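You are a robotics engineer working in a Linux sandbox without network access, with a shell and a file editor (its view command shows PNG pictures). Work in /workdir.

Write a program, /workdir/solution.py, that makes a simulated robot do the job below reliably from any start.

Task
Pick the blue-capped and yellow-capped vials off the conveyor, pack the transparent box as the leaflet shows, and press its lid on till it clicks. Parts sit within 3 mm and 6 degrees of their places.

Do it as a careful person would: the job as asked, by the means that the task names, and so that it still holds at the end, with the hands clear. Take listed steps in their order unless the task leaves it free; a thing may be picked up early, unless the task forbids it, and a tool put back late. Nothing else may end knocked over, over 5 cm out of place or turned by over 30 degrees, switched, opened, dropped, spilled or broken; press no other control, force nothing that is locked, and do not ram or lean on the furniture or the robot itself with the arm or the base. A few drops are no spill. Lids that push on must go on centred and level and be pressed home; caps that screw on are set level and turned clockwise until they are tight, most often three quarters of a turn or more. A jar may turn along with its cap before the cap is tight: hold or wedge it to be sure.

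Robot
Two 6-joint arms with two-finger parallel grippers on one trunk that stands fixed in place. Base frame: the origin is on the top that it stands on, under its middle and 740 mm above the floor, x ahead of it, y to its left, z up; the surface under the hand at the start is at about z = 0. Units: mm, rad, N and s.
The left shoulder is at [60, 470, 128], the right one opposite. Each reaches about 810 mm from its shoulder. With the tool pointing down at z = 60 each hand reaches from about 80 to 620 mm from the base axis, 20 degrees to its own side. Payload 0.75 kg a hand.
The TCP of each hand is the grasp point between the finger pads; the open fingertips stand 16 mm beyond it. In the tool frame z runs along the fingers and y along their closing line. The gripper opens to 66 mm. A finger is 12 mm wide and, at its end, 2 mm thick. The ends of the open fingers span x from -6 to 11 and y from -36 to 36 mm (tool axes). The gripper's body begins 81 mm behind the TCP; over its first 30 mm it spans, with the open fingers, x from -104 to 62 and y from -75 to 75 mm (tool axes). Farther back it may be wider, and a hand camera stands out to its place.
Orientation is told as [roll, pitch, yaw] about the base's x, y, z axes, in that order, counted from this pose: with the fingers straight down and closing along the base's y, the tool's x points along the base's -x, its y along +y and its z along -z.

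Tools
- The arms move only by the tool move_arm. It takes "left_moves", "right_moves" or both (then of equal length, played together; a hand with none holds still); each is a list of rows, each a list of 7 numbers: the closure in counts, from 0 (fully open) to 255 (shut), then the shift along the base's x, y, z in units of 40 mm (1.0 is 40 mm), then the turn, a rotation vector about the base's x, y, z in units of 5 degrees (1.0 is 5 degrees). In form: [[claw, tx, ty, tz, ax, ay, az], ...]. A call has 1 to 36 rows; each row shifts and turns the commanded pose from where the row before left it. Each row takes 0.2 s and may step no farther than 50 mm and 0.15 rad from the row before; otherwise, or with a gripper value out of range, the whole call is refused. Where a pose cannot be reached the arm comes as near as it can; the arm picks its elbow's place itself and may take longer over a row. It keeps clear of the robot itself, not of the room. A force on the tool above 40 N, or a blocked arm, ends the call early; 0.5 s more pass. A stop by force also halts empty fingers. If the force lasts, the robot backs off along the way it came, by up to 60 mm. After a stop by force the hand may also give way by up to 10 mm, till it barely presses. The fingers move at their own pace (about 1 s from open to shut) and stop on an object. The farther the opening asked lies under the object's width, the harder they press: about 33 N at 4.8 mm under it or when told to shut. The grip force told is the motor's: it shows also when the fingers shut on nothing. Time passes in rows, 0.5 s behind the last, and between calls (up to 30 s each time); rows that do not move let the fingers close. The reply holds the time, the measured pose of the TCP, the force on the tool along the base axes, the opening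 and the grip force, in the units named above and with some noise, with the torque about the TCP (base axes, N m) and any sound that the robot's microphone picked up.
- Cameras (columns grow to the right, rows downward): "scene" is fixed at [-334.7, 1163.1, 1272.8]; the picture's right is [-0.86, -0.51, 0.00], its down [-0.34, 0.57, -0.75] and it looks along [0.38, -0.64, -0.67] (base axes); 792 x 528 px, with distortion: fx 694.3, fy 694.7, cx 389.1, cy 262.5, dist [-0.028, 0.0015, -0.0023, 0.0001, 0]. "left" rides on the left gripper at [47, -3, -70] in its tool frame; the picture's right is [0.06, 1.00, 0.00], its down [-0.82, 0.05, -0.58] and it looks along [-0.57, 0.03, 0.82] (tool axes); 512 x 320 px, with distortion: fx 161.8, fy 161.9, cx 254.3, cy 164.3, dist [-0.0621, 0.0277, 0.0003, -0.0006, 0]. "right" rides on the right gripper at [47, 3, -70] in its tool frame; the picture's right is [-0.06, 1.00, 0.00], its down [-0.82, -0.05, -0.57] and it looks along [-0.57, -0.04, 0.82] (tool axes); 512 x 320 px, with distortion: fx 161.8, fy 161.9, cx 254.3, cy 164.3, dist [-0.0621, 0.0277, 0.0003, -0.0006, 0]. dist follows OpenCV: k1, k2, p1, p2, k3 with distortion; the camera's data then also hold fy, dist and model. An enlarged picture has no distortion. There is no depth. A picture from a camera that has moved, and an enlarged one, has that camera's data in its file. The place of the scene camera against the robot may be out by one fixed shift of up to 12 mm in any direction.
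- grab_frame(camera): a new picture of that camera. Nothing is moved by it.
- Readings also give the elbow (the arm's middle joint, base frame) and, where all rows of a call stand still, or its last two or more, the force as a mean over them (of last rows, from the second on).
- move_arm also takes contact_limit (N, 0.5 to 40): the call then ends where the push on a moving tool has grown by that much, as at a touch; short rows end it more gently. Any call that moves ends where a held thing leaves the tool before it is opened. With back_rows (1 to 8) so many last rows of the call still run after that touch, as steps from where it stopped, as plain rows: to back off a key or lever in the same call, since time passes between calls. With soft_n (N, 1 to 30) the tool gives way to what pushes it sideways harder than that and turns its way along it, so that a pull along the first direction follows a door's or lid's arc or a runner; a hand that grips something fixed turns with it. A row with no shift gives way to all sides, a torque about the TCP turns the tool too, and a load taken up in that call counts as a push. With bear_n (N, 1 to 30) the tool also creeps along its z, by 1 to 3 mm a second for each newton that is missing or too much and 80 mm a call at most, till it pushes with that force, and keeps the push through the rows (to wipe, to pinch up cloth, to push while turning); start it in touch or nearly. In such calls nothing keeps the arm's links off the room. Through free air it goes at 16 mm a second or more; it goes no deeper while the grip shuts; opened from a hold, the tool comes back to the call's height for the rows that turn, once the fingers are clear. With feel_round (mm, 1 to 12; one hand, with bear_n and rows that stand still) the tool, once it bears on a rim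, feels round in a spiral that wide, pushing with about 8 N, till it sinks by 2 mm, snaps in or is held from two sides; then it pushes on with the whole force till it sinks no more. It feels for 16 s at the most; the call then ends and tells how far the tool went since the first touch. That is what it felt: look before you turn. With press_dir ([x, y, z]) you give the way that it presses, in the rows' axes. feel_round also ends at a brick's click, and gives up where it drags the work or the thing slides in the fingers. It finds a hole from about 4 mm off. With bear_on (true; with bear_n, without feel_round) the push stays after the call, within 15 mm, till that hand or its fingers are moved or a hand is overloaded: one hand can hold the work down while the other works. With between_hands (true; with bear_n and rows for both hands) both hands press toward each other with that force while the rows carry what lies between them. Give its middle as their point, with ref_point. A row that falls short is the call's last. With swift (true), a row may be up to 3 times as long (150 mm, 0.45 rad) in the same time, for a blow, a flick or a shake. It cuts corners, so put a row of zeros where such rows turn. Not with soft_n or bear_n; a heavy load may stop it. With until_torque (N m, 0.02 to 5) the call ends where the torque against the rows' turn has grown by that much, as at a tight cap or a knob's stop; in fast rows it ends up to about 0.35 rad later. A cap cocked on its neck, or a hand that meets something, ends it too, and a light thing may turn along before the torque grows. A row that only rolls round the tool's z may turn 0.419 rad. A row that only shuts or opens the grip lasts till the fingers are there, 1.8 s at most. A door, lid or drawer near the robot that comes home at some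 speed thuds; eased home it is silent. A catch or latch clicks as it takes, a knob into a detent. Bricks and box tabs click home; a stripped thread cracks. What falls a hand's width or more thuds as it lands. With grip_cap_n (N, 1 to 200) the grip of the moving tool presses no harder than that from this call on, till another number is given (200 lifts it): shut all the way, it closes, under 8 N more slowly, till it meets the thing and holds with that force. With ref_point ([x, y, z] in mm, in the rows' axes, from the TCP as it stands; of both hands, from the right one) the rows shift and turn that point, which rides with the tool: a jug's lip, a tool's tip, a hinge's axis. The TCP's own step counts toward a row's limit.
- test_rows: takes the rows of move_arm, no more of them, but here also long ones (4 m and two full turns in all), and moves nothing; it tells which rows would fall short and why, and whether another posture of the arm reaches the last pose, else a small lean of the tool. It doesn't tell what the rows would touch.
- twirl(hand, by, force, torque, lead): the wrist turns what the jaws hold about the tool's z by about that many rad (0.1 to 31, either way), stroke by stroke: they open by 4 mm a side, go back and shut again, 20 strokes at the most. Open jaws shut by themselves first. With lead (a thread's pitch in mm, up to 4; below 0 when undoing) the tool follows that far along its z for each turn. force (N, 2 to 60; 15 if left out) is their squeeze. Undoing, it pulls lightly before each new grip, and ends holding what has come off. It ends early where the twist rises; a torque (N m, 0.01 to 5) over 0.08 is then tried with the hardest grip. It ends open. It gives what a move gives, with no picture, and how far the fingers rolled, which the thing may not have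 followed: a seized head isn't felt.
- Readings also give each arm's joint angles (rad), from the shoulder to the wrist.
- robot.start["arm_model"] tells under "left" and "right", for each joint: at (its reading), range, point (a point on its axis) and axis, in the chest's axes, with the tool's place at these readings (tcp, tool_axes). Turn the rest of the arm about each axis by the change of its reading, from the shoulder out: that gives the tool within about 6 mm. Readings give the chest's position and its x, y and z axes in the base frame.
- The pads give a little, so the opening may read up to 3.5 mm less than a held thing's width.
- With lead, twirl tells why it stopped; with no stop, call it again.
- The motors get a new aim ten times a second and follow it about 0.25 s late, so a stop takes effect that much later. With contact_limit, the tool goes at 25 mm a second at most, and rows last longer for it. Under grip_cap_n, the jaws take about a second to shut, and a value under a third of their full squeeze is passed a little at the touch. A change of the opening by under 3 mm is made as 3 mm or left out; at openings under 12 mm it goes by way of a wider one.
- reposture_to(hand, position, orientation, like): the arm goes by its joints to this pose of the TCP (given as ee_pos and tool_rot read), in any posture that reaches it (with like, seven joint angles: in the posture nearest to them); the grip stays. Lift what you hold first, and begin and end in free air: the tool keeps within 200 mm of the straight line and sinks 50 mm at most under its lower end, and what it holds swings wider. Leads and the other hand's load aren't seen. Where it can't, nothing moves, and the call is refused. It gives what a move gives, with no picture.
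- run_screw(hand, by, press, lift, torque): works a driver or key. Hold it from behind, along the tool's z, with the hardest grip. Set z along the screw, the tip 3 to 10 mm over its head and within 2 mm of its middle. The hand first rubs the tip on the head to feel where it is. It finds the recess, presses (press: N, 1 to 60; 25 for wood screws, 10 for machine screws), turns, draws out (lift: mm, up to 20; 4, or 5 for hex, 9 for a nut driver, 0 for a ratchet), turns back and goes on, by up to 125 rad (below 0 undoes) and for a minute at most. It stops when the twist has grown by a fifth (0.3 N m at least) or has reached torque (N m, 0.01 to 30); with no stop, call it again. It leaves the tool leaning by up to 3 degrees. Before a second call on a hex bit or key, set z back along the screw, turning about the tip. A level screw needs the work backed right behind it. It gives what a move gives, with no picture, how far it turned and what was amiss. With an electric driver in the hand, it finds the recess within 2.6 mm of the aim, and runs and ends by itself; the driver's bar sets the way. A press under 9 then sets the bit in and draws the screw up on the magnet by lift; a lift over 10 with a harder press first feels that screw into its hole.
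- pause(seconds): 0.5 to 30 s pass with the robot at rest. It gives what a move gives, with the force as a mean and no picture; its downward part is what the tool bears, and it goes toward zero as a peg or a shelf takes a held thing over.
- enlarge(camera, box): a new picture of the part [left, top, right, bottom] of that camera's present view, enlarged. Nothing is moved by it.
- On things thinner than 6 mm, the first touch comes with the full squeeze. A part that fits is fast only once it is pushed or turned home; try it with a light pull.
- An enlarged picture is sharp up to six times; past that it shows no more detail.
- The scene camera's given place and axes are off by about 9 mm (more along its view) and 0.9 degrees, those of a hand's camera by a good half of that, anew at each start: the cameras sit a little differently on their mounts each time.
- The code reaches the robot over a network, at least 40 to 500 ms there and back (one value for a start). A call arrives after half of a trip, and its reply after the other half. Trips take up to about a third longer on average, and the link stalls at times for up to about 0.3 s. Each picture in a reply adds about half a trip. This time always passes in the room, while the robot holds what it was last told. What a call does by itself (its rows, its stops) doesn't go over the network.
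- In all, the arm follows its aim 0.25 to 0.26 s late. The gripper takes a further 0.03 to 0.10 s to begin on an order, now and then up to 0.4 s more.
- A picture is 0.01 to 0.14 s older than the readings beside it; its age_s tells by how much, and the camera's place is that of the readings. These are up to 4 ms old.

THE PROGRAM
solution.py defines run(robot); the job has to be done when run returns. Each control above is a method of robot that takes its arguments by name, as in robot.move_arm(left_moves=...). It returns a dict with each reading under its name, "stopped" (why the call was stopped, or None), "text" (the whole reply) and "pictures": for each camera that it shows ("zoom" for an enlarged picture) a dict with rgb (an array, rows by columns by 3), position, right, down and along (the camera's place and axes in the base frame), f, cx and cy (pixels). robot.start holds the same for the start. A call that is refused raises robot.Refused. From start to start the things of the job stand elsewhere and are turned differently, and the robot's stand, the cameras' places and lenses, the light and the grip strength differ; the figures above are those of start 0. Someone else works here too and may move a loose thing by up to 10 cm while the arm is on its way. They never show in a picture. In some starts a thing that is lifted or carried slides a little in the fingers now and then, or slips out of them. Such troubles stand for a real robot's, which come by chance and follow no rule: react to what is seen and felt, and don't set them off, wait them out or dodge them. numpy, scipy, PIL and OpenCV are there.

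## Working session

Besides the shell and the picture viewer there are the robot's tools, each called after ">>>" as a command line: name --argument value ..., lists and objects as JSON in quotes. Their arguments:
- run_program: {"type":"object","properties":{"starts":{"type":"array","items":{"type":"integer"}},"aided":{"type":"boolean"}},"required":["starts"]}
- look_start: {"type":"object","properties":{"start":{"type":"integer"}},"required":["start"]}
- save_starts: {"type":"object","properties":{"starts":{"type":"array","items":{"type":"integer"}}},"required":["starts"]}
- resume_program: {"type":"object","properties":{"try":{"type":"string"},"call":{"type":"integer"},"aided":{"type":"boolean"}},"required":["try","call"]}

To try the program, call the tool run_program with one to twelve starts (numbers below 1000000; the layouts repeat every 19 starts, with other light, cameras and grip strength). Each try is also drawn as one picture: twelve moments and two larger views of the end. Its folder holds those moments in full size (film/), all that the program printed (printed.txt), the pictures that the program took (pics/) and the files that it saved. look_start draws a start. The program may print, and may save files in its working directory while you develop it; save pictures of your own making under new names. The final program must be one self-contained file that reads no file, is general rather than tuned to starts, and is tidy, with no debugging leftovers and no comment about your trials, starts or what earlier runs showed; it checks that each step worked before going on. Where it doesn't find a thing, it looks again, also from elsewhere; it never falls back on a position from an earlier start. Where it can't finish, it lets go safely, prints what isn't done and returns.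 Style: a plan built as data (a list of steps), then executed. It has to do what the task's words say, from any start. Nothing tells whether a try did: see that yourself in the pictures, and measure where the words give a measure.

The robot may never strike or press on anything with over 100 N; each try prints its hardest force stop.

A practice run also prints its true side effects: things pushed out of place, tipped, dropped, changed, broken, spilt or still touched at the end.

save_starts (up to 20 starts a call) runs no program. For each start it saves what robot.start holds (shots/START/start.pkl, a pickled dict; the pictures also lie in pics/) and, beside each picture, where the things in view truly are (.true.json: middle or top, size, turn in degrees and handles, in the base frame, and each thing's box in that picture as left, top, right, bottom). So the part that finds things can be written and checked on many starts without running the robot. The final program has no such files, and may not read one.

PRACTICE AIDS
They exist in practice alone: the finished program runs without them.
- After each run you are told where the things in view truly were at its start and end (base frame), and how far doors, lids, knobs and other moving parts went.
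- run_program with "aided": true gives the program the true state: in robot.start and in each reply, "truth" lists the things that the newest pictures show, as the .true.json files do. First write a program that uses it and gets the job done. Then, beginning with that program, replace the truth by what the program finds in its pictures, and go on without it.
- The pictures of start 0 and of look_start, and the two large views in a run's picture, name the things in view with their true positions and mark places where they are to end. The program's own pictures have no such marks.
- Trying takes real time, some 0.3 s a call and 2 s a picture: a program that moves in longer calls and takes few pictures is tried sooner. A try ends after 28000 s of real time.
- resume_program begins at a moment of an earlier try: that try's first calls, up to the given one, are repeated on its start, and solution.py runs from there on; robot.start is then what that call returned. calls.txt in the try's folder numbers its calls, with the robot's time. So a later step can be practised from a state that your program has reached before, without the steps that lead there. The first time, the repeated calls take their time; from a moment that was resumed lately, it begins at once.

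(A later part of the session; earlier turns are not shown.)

>>> run_program --starts '[636,637,638,639,640,641,642,643,644,645,646,647]' --aided false

```text
start 636: the program ran to its end; ended at 959 s after 465 calls; force stops 0; side effects: none; picture: runs/049_start636/film.png
truly, at the start (base frame, mm): vial insert middle [182.0, 309.0, 19.0], turned -15.0 degrees; blue-capped sample vial middle [421.0, 423.0, 74.0], turned -124.0 degrees; blue-capped sample vial middle [435.0, 374.0, 74.0], turned -103.0 degrees; yellow-capped solvent vial middle [426.0, 315.0, 74.0], turned -135.0 degrees; blue-capped sample vial middle [432.0, 252.0, 74.0], turned -117.0 degrees; blue-capped sample vial middle [424.0, 470.0, 74.0], turned 94.0 degrees; yellow-capped solvent vial middle [429.0, 133.0, 74.0], turned -91.0 degrees; blue-capped sample vial middle [426.0, 74.0, 74.0], turned -84.0 degrees; blue-capped sample vial middle [435.0, -96.0, 74.0], turned 16.0 degrees; yellow-capped solvent vial middle [422.0, 178.0, 74.0], turned 35.0 degrees; blue-capped sample vial middle [425.0, -166.0, 74.0], turned -90.0 degrees; blue-capped sample vial middle [427.0, -225.0, 74.0], turned -108.0 degrees; yellow-capped solvent vial middle [429.0, -304.0, 74.0], turned 47.0 degrees; desiccant canister middle [139.0, 92.0, 16.0], turned -102.0 degrees; transparent lid middle [166.0, -270.0, 16.0], turned -55.0 degrees; red-capped sample vial middle [434.0, 16.0, 74.0], turned -134.0 degrees
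truly, at the end (base frame, mm): vial insert middle [273.0, 75.0, 23.0], turned -90.0 degrees; blue-capped sample vial middle [231.0, 162.0, 31.0], turned 161.0 degrees; blue-capped sample vial middle [231.0, 121.0, 31.0], turned -103.0 degrees; yellow-capped solvent vial middle [272.0, 121.0, 31.0], turned -164.0 degrees; blue-capped sample vial middle [313.0, 162.0, 31.0], turned -177.0 degrees; blue-capped sample vial middle [314.0, 120.0, 31.0], turned 64.0 degrees; yellow-capped solvent vial middle [274.0, 162.0, 31.0], turned -136.0 degrees; blue-capped sample vial middle [315.0, 30.0, 31.0], turned -69.0 degrees; blue-capped sample vial middle [231.0, 30.0, 31.0], turned -14.0 degrees; yellow-capped solvent vial middle [273.0, 31.0, 31.0], turned 20.0 degrees; blue-capped sample vial middle [315.0, -11.0, 31.0], turned -45.0 degrees; blue-capped sample vial middle [231.0, -11.0, 31.0], turned -33.0 degrees; yellow-capped solvent vial middle [273.0, -11.0, 31.0], turned 107.0 degrees; desiccant canister middle [273.0, 76.0, 38.0], turned -87.0 degrees; transparent lid middle [274.0, 75.0, 72.0], turned -90.0 degrees
real 809 s, cpu 69 s, calls 465, pictures 142

start 637: the program ran to its end; ended at 729 s after 454 calls; force stops 0; side effects: none; picture: runs/049_start637/film.png
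truly, at the start (base frame, mm): vial insert middle [130.0, 285.0, 19.0], turned 149.0 degrees; blue-capped sample vial middle [322.0, 323.0, 74.0], turned 51.0 degrees; blue-capped sample vial middle [336.0, 374.0, 74.0], turned -55.0 degrees; yellow-capped solvent vial middle [325.0, 215.0, 74.0], turned -135.0 degrees; blue-capped sample vial middle [332.0, 152.0, 74.0], turned -117.0 degrees; blue-capped sample vial middle [335.0, 95.0, 74.0], turned -50.0 degrees; yellow-capped solvent vial middle [329.0, 33.0, 74.0], turned -91.0 degrees; blue-capped sample vial middle [328.0, -15.0, 74.0], turned -98.0 degrees; blue-capped sample vial middle [334.0, -146.0, 74.0], turned -117.0 degrees; yellow-capped solvent vial middle [334.0, -207.0, 74.0], turned -138.0 degrees; blue-capped sample vial middle [324.0, -254.0, 74.0], turned 2.0 degrees; blue-capped sample vial middle [330.0, -456.0, 74.0], turned -53.0 degrees; yellow-capped solvent vial middle [328.0, -387.0, 74.0], turned -125.0 degrees; desiccant canister middle [264.0, -179.0, 16.0], turned -143.0 degrees; transparent lid middle [92.0, -272.0, 16.0], turned -166.0 degrees; red-capped sample vial middle [334.0, -84.0, 74.0], turned -134.0 degrees
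truly, at the end (base frame, mm): vial insert middle [173.0, -24.0, 23.0], turned 90.0 degrees; blue-capped sample vial middle [213.0, 62.0, 31.0], turned 6.0 degrees; blue-capped sample vial middle [131.0, 22.0, 31.0], turned -56.0 degrees; yellow-capped solvent vial middle [172.0, 63.0, 31.0], turned 180.0 degrees; blue-capped sample vial middle [213.0, 21.0, 31.0], turned -74.0 degrees; blue-capped sample vial middle [132.0, 63.0, 31.0], turned -80.0 degrees; yellow-capped solvent vial middle [174.0, 20.0, 31.0], turned -106.0 degrees; blue-capped sample vial middle [133.0, -111.0, 31.0], turned -142.0 degrees; blue-capped sample vial middle [214.0, -70.0, 31.0], turned -133.0 degrees; yellow-capped solvent vial middle [173.0, -111.0, 31.0], turned -94.0 degrees; blue-capped sample vial middle [132.0, -70.0, 31.0], turned -40.0 degrees; blue-capped sample vial middle [214.0, -111.0, 31.0], turned 22.0 degrees; yellow-capped solvent vial middle [173.0, -70.0, 31.0], turned -66.0 degrees; desiccant canister middle [172.0, -24.0, 38.0], turned -151.0 degrees; transparent lid middle [175.0, -24.0, 72.0], turned -90.0 degrees; red-capped sample vial middle [334.0, -84.0, 74.0], turned -134.0 degrees
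put the desiccant into the middle of the insert: the desiccant is no longer where it was
real 638 s, cpu 66 s, calls 454, pictures 139

start 638: the program ran to its end; ended at 761 s after 454 calls; force stops 0; side effects: none; picture: runs/049_start638/film.png
truly, at the start (base frame, mm): vial insert middle [195.0, 297.0, 19.0], turned 10.0 degrees; blue-capped sample vial middle [436.0, 406.0, 74.0], turned -88.0 degrees; blue-capped sample vial middle [439.0, 324.0, 74.0], turned 95.0 degrees; yellow-capped solvent vial middle [426.0, 265.0, 74.0], turned -135.0 degrees; blue-capped sample vial middle [435.0, 222.0, 74.0], turned 2.0 degrees; blue-capped sample vial middle [435.0, 145.0, 74.0], turned -50.0 degrees; yellow-capped solvent vial middle [429.0, 83.0, 74.0], turned -91.0 degrees; blue-capped sample vial middle [425.0, 14.0, 74.0], turned -88.0 degrees; blue-capped sample vial middle [434.0, -96.0, 74.0], turned -117.0 degrees; yellow-capped solvent vial middle [434.0, -157.0, 74.0], turned -138.0 degrees; blue-capped sample vial middle [432.0, -222.0, 74.0], turned -90.0 degrees; blue-capped sample vial middle [431.0, -395.0, 74.0], turned -3.0 degrees; yellow-capped solvent vial middle [428.0, -337.0, 74.0], turned -125.0 degrees; desiccant canister middle [379.0, 32.0, 16.0], turned -115.0 degrees; transparent lid middle [143.0, -256.0, 16.0], turned -48.0 degrees; red-capped sample vial middle [434.0, -34.0, 74.0], turned -134.0 degrees
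truly, at the end (base frame, mm): vial insert middle [275.0, 25.0, 23.0], turned -90.0 degrees; blue-capped sample vial middle [315.0, 70.0, 31.0], turned -88.0 degrees; blue-capped sample vial middle [234.0, 110.0, 31.0], turned 20.0 degrees; yellow-capped solvent vial middle [275.0, 71.0, 31.0], turned -164.0 degrees; blue-capped sample vial middle [233.0, 70.0, 31.0], turned 18.0 degrees; blue-capped sample vial middle [316.0, 112.0, 31.0], turned -96.0 degrees; yellow-capped solvent vial middle [275.0, 111.0, 31.0], turned -135.0 degrees; blue-capped sample vial middle [316.0, -19.0, 31.0], turned -58.0 degrees; blue-capped sample vial middle [316.0, -62.0, 31.0], turned -178.0 degrees; yellow-capped solvent vial middle [275.0, -62.0, 31.0], turned -108.0 degrees; blue-capped sample vial middle [234.0, -20.0, 31.0], turned -105.0 degrees; blue-capped sample vial middle [234.0, -62.0, 31.0], turned 73.0 degrees; yellow-capped solvent vial middle [276.0, -21.0, 31.0], turned -80.0 degrees; desiccant canister middle [276.0, 25.0, 38.0], turned -175.0 degrees; transparent lid middle [275.0, 25.0, 72.0], turned -90.0 degrees
real 654 s, cpu 64 s, calls 454, pictures 140

start 639: the program ran to its end; ended at 765 s after 478 calls; force stops 0; side effects: none; picture: runs/049_start639/film.png
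truly, at the start (base frame, mm): vial insert middle [274.0, 366.0, 19.0], turned -179.0 degrees; blue-capped sample vial middle [440.0, 397.0, 74.0], turned 173.0 degrees; blue-capped sample vial middle [428.0, 511.0, 74.0], turned -13.0 degrees; yellow-capped solvent vial middle [426.0, 315.0, 74.0], turned -135.0 degrees; blue-capped sample vial middle [425.0, 266.0, 74.0], turned 143.0 degrees; blue-capped sample vial middle [424.0, 205.0, 74.0], turned -52.0 degrees; yellow-capped solvent vial middle [429.0, 133.0, 74.0], turned -91.0 degrees; blue-capped sample vial middle [430.0, 90.0, 74.0], turned -82.0 degrees; blue-capped sample vial middle [434.0, -46.0, 74.0], turned -117.0 degrees; yellow-capped solvent vial middle [439.0, -363.0, 74.0], turned -120.0 degrees; blue-capped sample vial middle [429.0, -152.0, 74.0], turned -92.0 degrees; blue-capped sample vial middle [427.0, -225.0, 74.0], turned -108.0 degrees; yellow-capped solvent vial middle [428.0, -287.0, 74.0], turned -125.0 degrees; desiccant canister middle [522.0, -36.0, 16.0], turned 13.0 degrees; transparent lid middle [206.0, -254.0, 16.0], turned -166.0 degrees; red-capped sample vial middle [434.0, 16.0, 74.0], turned -134.0 degrees
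truly, at the end (base frame, mm): vial insert middle [273.0, 76.0, 23.0], turned 90.0 degrees; blue-capped sample vial middle [314.0, 122.0, 31.0], turned 174.0 degrees; blue-capped sample vial middle [231.0, 163.0, 31.0], turned -102.0 degrees; yellow-capped solvent vial middle [272.0, 122.0, 31.0], turned -165.0 degrees; blue-capped sample vial middle [313.0, 162.0, 31.0], turned 82.0 degrees; blue-capped sample vial middle [231.0, 121.0, 31.0], turned -37.0 degrees; yellow-capped solvent vial middle [272.0, 163.0, 31.0], turned -135.0 degrees; blue-capped sample vial middle [314.0, 31.0, 31.0], turned -67.0 degrees; blue-capped sample vial middle [315.0, -10.0, 31.0], turned -87.0 degrees; yellow-capped solvent vial middle [273.0, 30.0, 31.0], turned -75.0 degrees; blue-capped sample vial middle [232.0, 31.0, 31.0], turned -137.0 degrees; blue-capped sample vial middle [232.0, -11.0, 31.0], turned -49.0 degrees; yellow-capped solvent vial middle [275.0, -10.0, 31.0], turned -65.0 degrees; desiccant canister middle [273.0, 76.0, 38.0], turned 59.0 degrees; transparent lid middle [274.0, 76.0, 72.0], turned -90.0 degrees
real 677 s, cpu 62 s, calls 478, pictures 144

start 640: the program ran to its end; ended at 838 s after 479 calls; force stops 0; side effects: none; picture: runs/049_start640/film.png
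truly, at the start (base frame, mm): vial insert middle [249.0, 356.0, 19.0], turned 177.0 degrees; blue-capped sample vial middle [429.0, 487.0, 74.0], turned -86.0 degrees; blue-capped sample vial middle [426.0, 376.0, 74.0], turned -102.0 degrees; yellow-capped solvent vial middle [426.0, 315.0, 74.0], turned -135.0 degrees; blue-capped sample vial middle [432.0, 252.0, 74.0], turned -117.0 degrees; blue-capped sample vial middle [424.0, 175.0, 74.0], turned 12.0 degrees; yellow-capped solvent vial middle [429.0, 133.0, 74.0], turned -91.0 degrees; blue-capped sample vial middle [426.0, 74.0, 74.0], turned -84.0 degrees; blue-capped sample vial middle [434.0, -46.0, 74.0], turned -117.0 degrees; yellow-capped solvent vial middle [434.0, -107.0, 74.0], turned -138.0 degrees; blue-capped sample vial middle [425.0, -166.0, 74.0], turned -90.0 degrees; blue-capped sample vial middle [427.0, -225.0, 74.0], turned -108.0 degrees; desiccant canister middle [512.0, 13.0, 16.0], turned 154.0 degrees; transparent lid middle [120.0, -290.0, 16.0], turned -152.0 degrees; red-capped sample vial middle [434.0, 16.0, 74.0], turned -134.0 degrees; large transparent box middle [275.0, 75.0, 31.0], turned -90.0 degrees
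truly, at the end (base frame, mm): vial insert middle [275.0, 76.0, 23.0], turned 90.0 degrees; blue-capped sample vial middle [315.0, 122.0, 31.0], turned -86.0 degrees; blue-capped sample vial middle [233.0, 121.0, 31.0], turned -101.0 degrees; yellow-capped solvent vial middle [274.0, 121.0, 31.0], turned -165.0 degrees; blue-capped sample vial middle [315.0, 163.0, 31.0], turned -176.0 degrees; blue-capped sample vial middle [233.0, 163.0, 31.0], turned -33.0 degrees; yellow-capped solvent vial middle [274.0, 162.0, 31.0], turned -136.0 degrees; blue-capped sample vial middle [315.0, 31.0, 31.0], turned -69.0 degrees; blue-capped sample vial middle [315.0, -11.0, 31.0], turned -177.0 degrees; yellow-capped solvent vial middle [274.0, 31.0, 31.0], turned -123.0 degrees; blue-capped sample vial middle [233.0, 30.0, 31.0], turned -135.0 degrees; blue-capped sample vial middle [233.0, -11.0, 31.0], turned -47.0 degrees; yellow-capped solvent vial middle [274.0, -10.0, 31.0], turned -64.0 degrees; desiccant canister middle [275.0, 76.0, 38.0], turned 154.0 degrees; transparent lid middle [274.0, 76.0, 72.0], turned 90.0 degrees
real 732 s, cpu 70 s, calls 479, pictures 148

start 641: the program ran to its end; ended at 768 s after 472 calls; force stops 0; side effects: none; picture: runs/049_start641/film.png
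truly, at the start (base frame, mm): vial insert middle [41.0, 278.0, 19.0], turned -17.0 degrees; blue-capped sample vial middle [387.0, 398.0, 74.0], turned -91.0 degrees; blue-capped sample vial middle [387.0, 455.0, 74.0], turned -136.0 degrees; yellow-capped solvent vial middle [389.0, 280.0, 74.0], turned -79.0 degrees; blue-capped sample vial middle [382.0, 202.0, 74.0], turned -117.0 degrees; blue-capped sample vial middle [385.0, 145.0, 74.0], turned -50.0 degrees; yellow-capped solvent vial middle [372.0, 100.0, 74.0], turned -86.0 degrees; blue-capped sample vial middle [376.0, 43.0, 74.0], turned -85.0 degrees; blue-capped sample vial middle [384.0, -96.0, 74.0], turned -117.0 degrees; yellow-capped solvent vial middle [384.0, -157.0, 74.0], turned -138.0 degrees; blue-capped sample vial middle [380.0, -224.0, 74.0], turned -84.0 degrees; blue-capped sample vial middle [377.0, -275.0, 74.0], turned -108.0 degrees; yellow-capped solvent vial middle [372.0, -389.0, 74.0], turned -17.0 degrees; desiccant canister middle [425.0, -215.0, 16.0], turned 78.0 degrees; transparent lid middle [147.0, -253.0, 16.0], turned -93.0 degrees; red-capped sample vial middle [384.0, -34.0, 74.0], turned -134.0 degrees
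truly, at the end (base frame, mm): vial insert middle [223.0, 24.0, 23.0], turned 90.0 degrees; blue-capped sample vial middle [181.0, 70.0, 31.0], turned -92.0 degrees; blue-capped sample vial middle [265.0, 110.0, 31.0], turned 148.0 degrees; yellow-capped solvent vial middle [223.0, 70.0, 31.0], turned -110.0 degrees; blue-capped sample vial middle [263.0, 70.0, 31.0], turned -102.0 degrees; blue-capped sample vial middle [183.0, 110.0, 31.0], turned -96.0 degrees; yellow-capped solvent vial middle [223.0, 111.0, 31.0], turned -117.0 degrees; blue-capped sample vial middle [183.0, -21.0, 31.0], turned -176.0 degrees; blue-capped sample vial middle [263.0, -62.0, 31.0], turned -88.0 degrees; yellow-capped solvent vial middle [223.0, -21.0, 31.0], turned -109.0 degrees; blue-capped sample vial middle [182.0, -62.0, 31.0], turned -26.0 degrees; blue-capped sample vial middle [264.0, -21.0, 31.0], turned -123.0 degrees; yellow-capped solvent vial middle [223.0, -62.0, 31.0], turned 42.0 degrees; desiccant canister middle [223.0, 24.0, 38.0], turned -25.0 degrees; transparent lid middle [224.0, 24.0, 72.0], turned -90.0 degrees
put the insert into the box: the insert is no longer where it was
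real 665 s, cpu 68 s, calls 472, pictures 146

start 642: the program ran to its end; ended at 813 s after 489 calls; force stops 0; side effects: none; picture: runs/049_start642/film.png
truly, at the start (base frame, mm): vial insert middle [221.0, 542.0, 19.0], turned 80.0 degrees; blue-capped sample vial middle [426.0, 536.0, 74.0], turned 99.0 degrees; blue-capped sample vial middle [429.0, 411.0, 74.0], turned -95.0 degrees; yellow-capped solvent vial middle [425.0, 366.0, 74.0], turned -135.0 degrees; blue-capped sample vial middle [432.0, 302.0, 74.0], turned -117.0 degrees; blue-capped sample vial middle [439.0, 235.0, 74.0], turned -153.0 degrees; yellow-capped solvent vial middle [429.0, 183.0, 74.0], turned -91.0 degrees; blue-capped sample vial middle [425.0, 118.0, 74.0], turned -86.0 degrees; blue-capped sample vial middle [428.0, 22.0, 74.0], turned 83.0 degrees; yellow-capped solvent vial middle [434.0, -57.0, 74.0], turned -138.0 degrees; blue-capped sample vial middle [437.0, -114.0, 74.0], turned -89.0 degrees; blue-capped sample vial middle [427.0, -175.0, 74.0], turned -108.0 degrees; yellow-capped solvent vial middle [438.0, -290.0, 74.0], turned 137.0 degrees; desiccant canister middle [93.0, 148.0, 16.0], turned 2.0 degrees; transparent lid middle [136.0, -196.0, 16.0], turned -131.0 degrees; red-capped sample vial middle [434.0, 66.0, 74.0], turned -134.0 degrees
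truly, at the end (base frame, mm): vial insert middle [276.0, 126.0, 23.0], turned -90.0 degrees; blue-capped sample vial middle [234.0, 212.0, 31.0], turned -5.0 degrees; blue-capped sample vial middle [317.0, 213.0, 31.0], turned -169.0 degrees; yellow-capped solvent vial middle [276.0, 212.0, 31.0], turned 165.0 degrees; blue-capped sample vial middle [317.0, 82.0, 31.0], turned -116.0 degrees; blue-capped sample vial middle [235.0, 82.0, 31.0], turned -123.0 degrees; yellow-capped solvent vial middle [275.0, 171.0, 31.0], turned -105.0 degrees; blue-capped sample vial middle [317.0, 172.0, 31.0], turned -54.0 degrees; blue-capped sample vial middle [235.0, 171.0, 31.0], turned 40.0 degrees; yellow-capped solvent vial middle [276.0, 81.0, 31.0], turned -122.0 degrees; blue-capped sample vial middle [316.0, 39.0, 31.0], turned -58.0 degrees; blue-capped sample vial middle [236.0, 39.0, 31.0], turned -46.0 degrees; yellow-capped solvent vial middle [276.0, 39.0, 31.0], turned -163.0 degrees; desiccant canister middle [276.0, 127.0, 38.0], turned 33.0 degrees; transparent lid middle [276.0, 126.0, 72.0], turned -90.0 degrees; large transparent box middle [276.0, 126.0, 31.0], turned -90.0 degrees
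real 692 s, cpu 70 s, calls 489, pictures 154

start 643: the program ran to its end; ended at 879 s after 465 calls; force stops 0; side effects: none; picture: runs/049_start643/film.png
truly, at the start (base frame, mm): vial insert middle [292.0, 389.0, 19.0], turned 84.0 degrees; blue-capped sample vial middle [438.0, 463.0, 74.0], turned -98.0 degrees; blue-capped sample vial middle [426.0, 376.0, 74.0], turned -102.0 degrees; yellow-capped solvent vial middle [426.0, 315.0, 74.0], turned -135.0 degrees; blue-capped sample vial middle [424.0, 269.0, 74.0], turned -137.0 degrees; blue-capped sample vial middle [435.0, 195.0, 74.0], turned -50.0 degrees; yellow-capped solvent vial middle [429.0, 133.0, 74.0], turned -91.0 degrees; blue-capped sample vial middle [426.0, 74.0, 74.0], turned -84.0 degrees; blue-capped sample vial middle [434.0, -46.0, 74.0], turned -117.0 degrees; yellow-capped solvent vial middle [434.0, -107.0, 74.0], turned -138.0 degrees; blue-capped sample vial middle [430.0, -347.0, 74.0], turned 45.0 degrees; blue-capped sample vial middle [440.0, -235.0, 74.0], turned -176.0 degrees; yellow-capped solvent vial middle [428.0, -287.0, 74.0], turned -125.0 degrees; desiccant canister middle [271.0, -94.0, 16.0], turned -74.0 degrees; transparent lid middle [171.0, -246.0, 16.0], turned 149.0 degrees; red-capped sample vial middle [434.0, 16.0, 74.0], turned -134.0 degrees
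truly, at the end (base frame, mm): vial insert middle [273.0, 73.0, 23.0], turned 90.0 degrees; blue-capped sample vial middle [231.0, 119.0, 31.0], turned -98.0 degrees; blue-capped sample vial middle [313.0, 119.0, 31.0], turned -113.0 degrees; yellow-capped solvent vial middle [273.0, 118.0, 31.0], turned -165.0 degrees; blue-capped sample vial middle [314.0, 158.0, 31.0], turned -107.0 degrees; blue-capped sample vial middle [313.0, 28.0, 31.0], turned -50.0 degrees; yellow-capped solvent vial middle [273.0, 160.0, 31.0], turned -121.0 degrees; blue-capped sample vial middle [233.0, 159.0, 31.0], turned -129.0 degrees; blue-capped sample vial middle [313.0, -13.0, 31.0], turned -176.0 degrees; yellow-capped solvent vial middle [273.0, 29.0, 31.0], turned -123.0 degrees; blue-capped sample vial middle [231.0, -13.0, 31.0], turned 120.0 degrees; blue-capped sample vial middle [231.0, 28.0, 31.0], turned 168.0 degrees; yellow-capped solvent vial middle [273.0, -12.0, 31.0], turned -65.0 degrees; desiccant canister middle [273.0, 74.0, 38.0], turned -59.0 degrees; transparent lid middle [274.0, 74.0, 72.0], turned 90.0 degrees
real 758 s, cpu 60 s, calls 465, pictures 137

start 644: the program ran to its end; ended at 901 s after 471 calls; force stops 0; side effects: none; picture: runs/049_start644/film.png
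truly, at the start (base frame, mm): vial insert middle [243.0, 459.0, 19.0], turned -124.0 degrees; blue-capped sample vial middle [438.0, 492.0, 74.0], turned -82.0 degrees; blue-capped sample vial middle [420.0, 418.0, 74.0], turned 28.0 degrees; yellow-capped solvent vial middle [425.0, 366.0, 74.0], turned -135.0 degrees; blue-capped sample vial middle [432.0, 302.0, 74.0], turned -117.0 degrees; blue-capped sample vial middle [438.0, 257.0, 74.0], turned 77.0 degrees; yellow-capped solvent vial middle [429.0, 183.0, 74.0], turned -91.0 degrees; blue-capped sample vial middle [432.0, 113.0, 74.0], turned -92.0 degrees; blue-capped sample vial middle [421.0, 1.0, 74.0], turned 124.0 degrees; yellow-capped solvent vial middle [434.0, -57.0, 74.0], turned -138.0 degrees; blue-capped sample vial middle [436.0, -129.0, 74.0], turned -91.0 degrees; blue-capped sample vial middle [427.0, -175.0, 74.0], turned -108.0 degrees; yellow-capped solvent vial middle [420.0, -242.0, 74.0], turned 54.0 degrees; desiccant canister middle [62.0, 138.0, 16.0], turned -164.0 degrees; transparent lid middle [156.0, -262.0, 16.0], turned -69.0 degrees; red-capped sample vial middle [434.0, 66.0, 74.0], turned -134.0 degrees
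truly, at the end (base frame, mm): vial insert middle [274.0, 125.0, 23.0], turned -90.0 degrees; blue-capped sample vial middle [233.0, 210.0, 31.0], turned -82.0 degrees; blue-capped sample vial middle [315.0, 212.0, 31.0], turned -47.0 degrees; yellow-capped solvent vial middle [273.0, 212.0, 31.0], turned 150.0 degrees; blue-capped sample vial middle [316.0, 81.0, 31.0], turned -117.0 degrees; blue-capped sample vial middle [314.0, 171.0, 31.0], turned 106.0 degrees; yellow-capped solvent vial middle [274.0, 170.0, 31.0], turned -106.0 degrees; blue-capped sample vial middle [233.0, 170.0, 31.0], turned -47.0 degrees; blue-capped sample vial middle [234.0, 79.0, 31.0], turned -176.0 degrees; yellow-capped solvent vial middle [274.0, 79.0, 31.0], turned -108.0 degrees; blue-capped sample vial middle [317.0, 38.0, 31.0], turned -60.0 degrees; blue-capped sample vial middle [235.0, 38.0, 31.0], turned -62.0 degrees; yellow-capped solvent vial middle [275.0, 39.0, 31.0], turned 115.0 degrees; desiccant canister middle [274.0, 125.0, 38.0], turned -133.0 degrees; transparent lid middle [274.0, 124.0, 72.0], turned -90.0 degrees; large transparent box middle [274.0, 124.0, 31.0], turned -90.0 degrees
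real 740 s, cpu 67 s, calls 471, pictures 145

start 645: the program ran to its end; ended at 708 s after 448 calls; force stops 0; side effects: none; picture: runs/049_start645/film.png
truly, at the start (base frame, mm): vial insert middle [127.0, 235.0, 19.0], turned -65.0 degrees; blue-capped sample vial middle [435.0, 325.0, 74.0], turned -102.0 degrees; blue-capped sample vial middle [436.0, 265.0, 74.0], turned -87.0 degrees; yellow-capped solvent vial middle [421.0, 383.0, 74.0], turned -111.0 degrees; blue-capped sample vial middle [432.0, 152.0, 74.0], turned -117.0 degrees; blue-capped sample vial middle [420.0, 82.0, 74.0], turned 57.0 degrees; yellow-capped solvent vial middle [429.0, 33.0, 74.0], turned -91.0 degrees; blue-capped sample vial middle [426.0, -26.0, 74.0], turned -84.0 degrees; blue-capped sample vial middle [434.0, -146.0, 74.0], turned -117.0 degrees; yellow-capped solvent vial middle [434.0, -207.0, 74.0], turned -138.0 degrees; blue-capped sample vial middle [429.0, -278.0, 74.0], turned -89.0 degrees; blue-capped sample vial middle [427.0, -325.0, 74.0], turned -108.0 degrees; yellow-capped solvent vial middle [428.0, -387.0, 74.0], turned -125.0 degrees; desiccant canister middle [297.0, -186.0, 16.0], turned 4.0 degrees; transparent lid middle [267.0, -340.0, 16.0], turned 151.0 degrees; red-capped sample vial middle [434.0, -84.0, 74.0], turned -134.0 degrees
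truly, at the end (base frame, mm): vial insert middle [273.0, -25.0, 23.0], turned -90.0 degrees; blue-capped sample vial middle [316.0, 60.0, 31.0], turned -162.0 degrees; blue-capped sample vial middle [231.0, 21.0, 31.0], turned -57.0 degrees; yellow-capped solvent vial middle [273.0, 21.0, 31.0], turned -157.0 degrees; blue-capped sample vial middle [232.0, 62.0, 31.0], turned -162.0 degrees; blue-capped sample vial middle [314.0, 20.0, 31.0], turned 72.0 degrees; yellow-capped solvent vial middle [273.0, 61.0, 31.0], turned -76.0 degrees; blue-capped sample vial middle [314.0, -70.0, 31.0], turned -100.0 degrees; blue-capped sample vial middle [231.0, -111.0, 31.0], turned -163.0 degrees; yellow-capped solvent vial middle [274.0, -112.0, 31.0], turned -79.0 degrees; blue-capped sample vial middle [231.0, -69.0, 31.0], turned -105.0 degrees; blue-capped sample vial middle [314.0, -112.0, 31.0], turned -48.0 degrees; yellow-capped solvent vial middle [273.0, -70.0, 31.0], turned -81.0 degrees; desiccant canister middle [273.0, -25.0, 38.0], turned 19.0 degrees; transparent lid middle [274.0, -25.0, 72.0], turned -90.0 degrees; red-capped sample vial middle [434.0, -84.0, 74.0], turned -134.0 degrees
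real 665 s, cpu 65 s, calls 448, pictures 137

start 646: the program ran to its end; ended at 775 s after 465 calls; force stops 0; side effects: none; picture: runs/049_start646/film.png
truly, at the start (base frame, mm): vial insert middle [243.0, 385.0, 19.0], turned 99.0 degrees; blue-capped sample vial middle [438.0, 426.0, 74.0], turned -99.0 degrees; blue-capped sample vial middle [428.0, 365.0, 74.0], turned -101.0 degrees; yellow-capped solvent vial middle [425.0, 316.0, 74.0], turned -135.0 degrees; blue-capped sample vial middle [432.0, 252.0, 74.0], turned -117.0 degrees; blue-capped sample vial middle [435.0, 195.0, 74.0], turned -50.0 degrees; yellow-capped solvent vial middle [429.0, 133.0, 74.0], turned -91.0 degrees; blue-capped sample vial middle [426.0, 74.0, 74.0], turned -84.0 degrees; blue-capped sample vial middle [434.0, -46.0, 74.0], turned -117.0 degrees; yellow-capped solvent vial middle [434.0, -107.0, 74.0], turned -138.0 degrees; blue-capped sample vial middle [437.0, -333.0, 74.0], turned 63.0 degrees; blue-capped sample vial middle [427.0, -225.0, 74.0], turned -108.0 degrees; yellow-capped solvent vial middle [428.0, -287.0, 74.0], turned -125.0 degrees; desiccant canister middle [125.0, -103.0, 16.0], turned 106.0 degrees; transparent lid middle [229.0, -258.0, 16.0], turned -143.0 degrees; red-capped sample vial middle [434.0, 16.0, 74.0], turned -134.0 degrees
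truly, at the end (base frame, mm): vial insert middle [274.0, 76.0, 23.0], turned 90.0 degrees; blue-capped sample vial middle [315.0, 32.0, 31.0], turned -130.0 degrees; blue-capped sample vial middle [316.0, 162.0, 31.0], turned -175.0 degrees; yellow-capped solvent vial middle [275.0, 122.0, 31.0], turned -165.0 degrees; blue-capped sample vial middle [315.0, 122.0, 31.0], turned -117.0 degrees; blue-capped sample vial middle [233.0, 121.0, 31.0], turned -21.0 degrees; yellow-capped solvent vial middle [275.0, 163.0, 31.0], turned -136.0 degrees; blue-capped sample vial middle [233.0, 163.0, 31.0], turned -129.0 degrees; blue-capped sample vial middle [315.0, -9.0, 31.0], turned -179.0 degrees; yellow-capped solvent vial middle [274.0, 31.0, 31.0], turned -124.0 degrees; blue-capped sample vial middle [233.0, -10.0, 31.0], turned 137.0 degrees; blue-capped sample vial middle [232.0, 30.0, 31.0], turned -124.0 degrees; yellow-capped solvent vial middle [274.0, -11.0, 31.0], turned -66.0 degrees; desiccant canister middle [274.0, 75.0, 38.0], turned 136.0 degrees; transparent lid middle [274.0, 76.0, 72.0], turned -90.0 degrees
real 693 s, cpu 61 s, calls 465, pictures 140

start 647: the program ran to its end; ended at 780 s after 472 calls; force stops 0; side effects: none; picture: runs/049_start647/film.png
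truly, at the start (base frame, mm): vial insert middle [260.0, 364.0, 19.0], turned 36.0 degrees; blue-capped sample vial middle [421.0, 370.0, 74.0], turned 170.0 degrees; blue-capped sample vial middle [422.0, 443.0, 74.0], turned -91.0 degrees; yellow-capped solvent vial middle [426.0, 265.0, 74.0], turned -135.0 degrees; blue-capped sample vial middle [432.0, 202.0, 74.0], turned -117.0 degrees; blue-capped sample vial middle [435.0, 145.0, 74.0], turned -50.0 degrees; yellow-capped solvent vial middle [429.0, 83.0, 74.0], turned -91.0 degrees; blue-capped sample vial middle [434.0, -96.0, 74.0], turned -117.0 degrees; yellow-capped solvent vial middle [434.0, -157.0, 74.0], turned -138.0 degrees; blue-capped sample vial middle [429.0, -225.0, 74.0], turned -98.0 degrees; blue-capped sample vial middle [427.0, -275.0, 74.0], turned -108.0 degrees; yellow-capped solvent vial middle [428.0, -337.0, 74.0], turned -125.0 degrees; desiccant canister middle [504.0, 17.0, 16.0], turned -151.0 degrees; transparent lid middle [279.0, -317.0, 16.0], turned -162.0 degrees; red-capped sample vial middle [434.0, -34.0, 74.0], turned -134.0 degrees; large transparent box middle [275.0, 25.0, 31.0], turned -90.0 degrees
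truly, at the end (base frame, mm): vial insert middle [274.0, 26.0, 23.0], turned -90.0 degrees; blue-capped sample vial middle [314.0, 113.0, 31.0], turned 96.0 degrees; blue-capped sample vial middle [232.0, 71.0, 31.0], turned -106.0 degrees; yellow-capped solvent vial middle [273.0, 113.0, 31.0], turned 180.0 degrees; blue-capped sample vial middle [314.0, 71.0, 31.0], turned -86.0 degrees; blue-capped sample vial middle [233.0, 113.0, 31.0], turned -110.0 degrees; yellow-capped solvent vial middle [273.0, 72.0, 31.0], turned -111.0 degrees; blue-capped sample vial middle [315.0, -18.0, 31.0], turned -82.0 degrees; blue-capped sample vial middle [315.0, -60.0, 31.0], turned -86.0 degrees; yellow-capped solvent vial middle [274.0, -20.0, 31.0], turned -126.0 degrees; blue-capped sample vial middle [232.0, -20.0, 31.0], turned -126.0 degrees; blue-capped sample vial middle [233.0, -61.0, 31.0], turned -48.0 degrees; yellow-capped solvent vial middle [274.0, -60.0, 31.0], turned -51.0 degrees; desiccant canister middle [274.0, 26.0, 38.0], turned -136.0 degrees; transparent lid middle [274.0, 26.0, 72.0], turned -90.0 degrees
real 709 s, cpu 68 s, calls 472, pictures 141
```

```bash
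cd /workdir && ls && for n in 636 637 638 639 640 641 642 643 644 645 646 647; do echo "== $n"; awk '/STEP 17/{p=1} /STEP 18/{p=0} p' runs/049_start$n/log.txt | grep -E "DRIFT|TROUBLE|slid"; done
```

```text
band.py
cal18.py
cams.py
cmp.py
dev
devlib.py
edit.py
explib.py
geo.py
ins.py
kin.py
lag.py
lay.py
mk.sh
mkres.py
old
pics
plot.py
pv.py
rp.py
runs
shape.py
shots
slides.py
solution.py
src
st.py
start0
sv.py
sv2.py
sv3.py
sv4.py
sv5.py
t1.py
t10.py
t11.py
t12.py
t13.py
t14.py
t15.py
t16.py
t17.py
t18.py
t19.py
t2.py
t20.py
t21.py
t22.py
t23.py
t24.py
t25.py
t26.py
t27.py
t28.py
t29.py
t3.py
t30.py
t31.py
t32.py
t33.py
t34.py
t35.py
t36.py
t37.py
t38.py
t39.py
t4.py
t40.py
t41.py
t42.py
t43.py
t44.py
t45.py
t46.py
t47.py
t48.py
t49.py
t5.py
t50.py
t51.py
t52.py
t53.py
t54.py
t55.py
t56.py
t6.py
t7.py
t8.py
t9.py
tidy1.py
tmp
tools_common.py
view.py
vw.py
world.py
== 636
[425]   DRIFT 425 left [-1.02 -0.13] 0.10 handle [-1.28  0.51] [(np.float64(1.0), 91), (np.float64(0.8), 238), (np.float64(1.0), 49)]
== 637
[424]   DRIFT 424 right [-1.08 -0.36] 0.07 handle [-2.18 -0.42] [(np.float64(1.0), 99), (np.float64(0.86), 258), (np.float64(1.0), 49)]
== 638
[421]   DRIFT 421 left [ 1.24 -0.31] 0.29 handle [1.8 0.1] [(np.float64(0.99), 137), (np.float64(0.9), 167), (np.float64(0.96), 45)]
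== 639
[435]   DRIFT 435 left [-0.66  0.09] 0.42 handle [-0.5   0.13] [(np.float64(1.0), 101), (np.float64(0.94), 273), (np.float64(1.0), 49)]
== 640
[442]   slid left [2.72 1.18 0.  ]
[445]   DRIFT 433 left [-1.34 -0.34] -0.02 handle [-1.76 -0.95] [(np.float64(0.99), 132), (np.float64(0.8), 206), (np.float64(1.0), 53)]
[445]   DRIFT 445 left [0.71 0.29] 0.05 handle [ 1.07 -0.06] [(np.float64(1.0), 96), (np.float64(0.91), 160), (np.float64(1.0), 49)]
== 641
[439]   DRIFT 439 left [-0.96 -0.16] 0.05 handle [-1.59 -0.22] [(np.float64(1.0), 98), (np.float64(0.92), 231), (np.float64(1.0), 49)]
== 642
[445]   slid left [-1.25  2.35  0.  ]
[448]   DRIFT 434 left [ 1.02 -1.26] 0.07 handle [ 0.63 -1.59] [(np.float64(0.99), 132), (np.float64(0.73), 114), (np.float64(1.0), 53)]
[448]   DRIFT 448 left [ 0.61 -0.52] -0.01 handle [-0.11  0.03] [(np.float64(1.0), 122), (np.float64(0.73), 121), (np.float64(1.0), 53)]
== 643
[433]   DRIFT 433 left [-0.76 -0.83] -0.01 handle [-0.65 -0.1 ] [(np.float64(1.0), 90), (np.float64(0.87), 258), (np.float64(1.0), 49)]
== 644
[437]   DRIFT 437 left [0.5  0.61] 0.51 handle [0.23 1.02] [(np.float64(0.99), 143), (np.float64(0.89), 224), (np.float64(1.0), 53)]
== 645
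[416]   DRIFT 416 right [-0.41 -0.05] -0.16 handle [-0.91 -0.13] [(np.float64(0.94), 135), (np.float64(0.91), 248), (np.float64(1.0), 47)]
== 646
[429]   slid left [-0.62 -3.05 -0.  ]
[432]   DRIFT 417 left [0.5  1.47] 0.02 handle [0.27 2.09] [(np.float64(1.0), 96), (np.float64(0.89), 171), (np.float64(1.0), 49)]
[432]   DRIFT 432 left [0.3  0.25] -0.06 handle [-0.01 -0.49] [(np.float64(1.0), 85), (np.float64(0.92), 214), (np.float64(1.0), 49)]
== 647
[439]   DRIFT 439 left [0.2  0.55] 0.32 handle [-0.3   0.04] [(np.float64(0.97), 140), (np.float64(0.84), 225), (np.float64(0.96), 45)]
```

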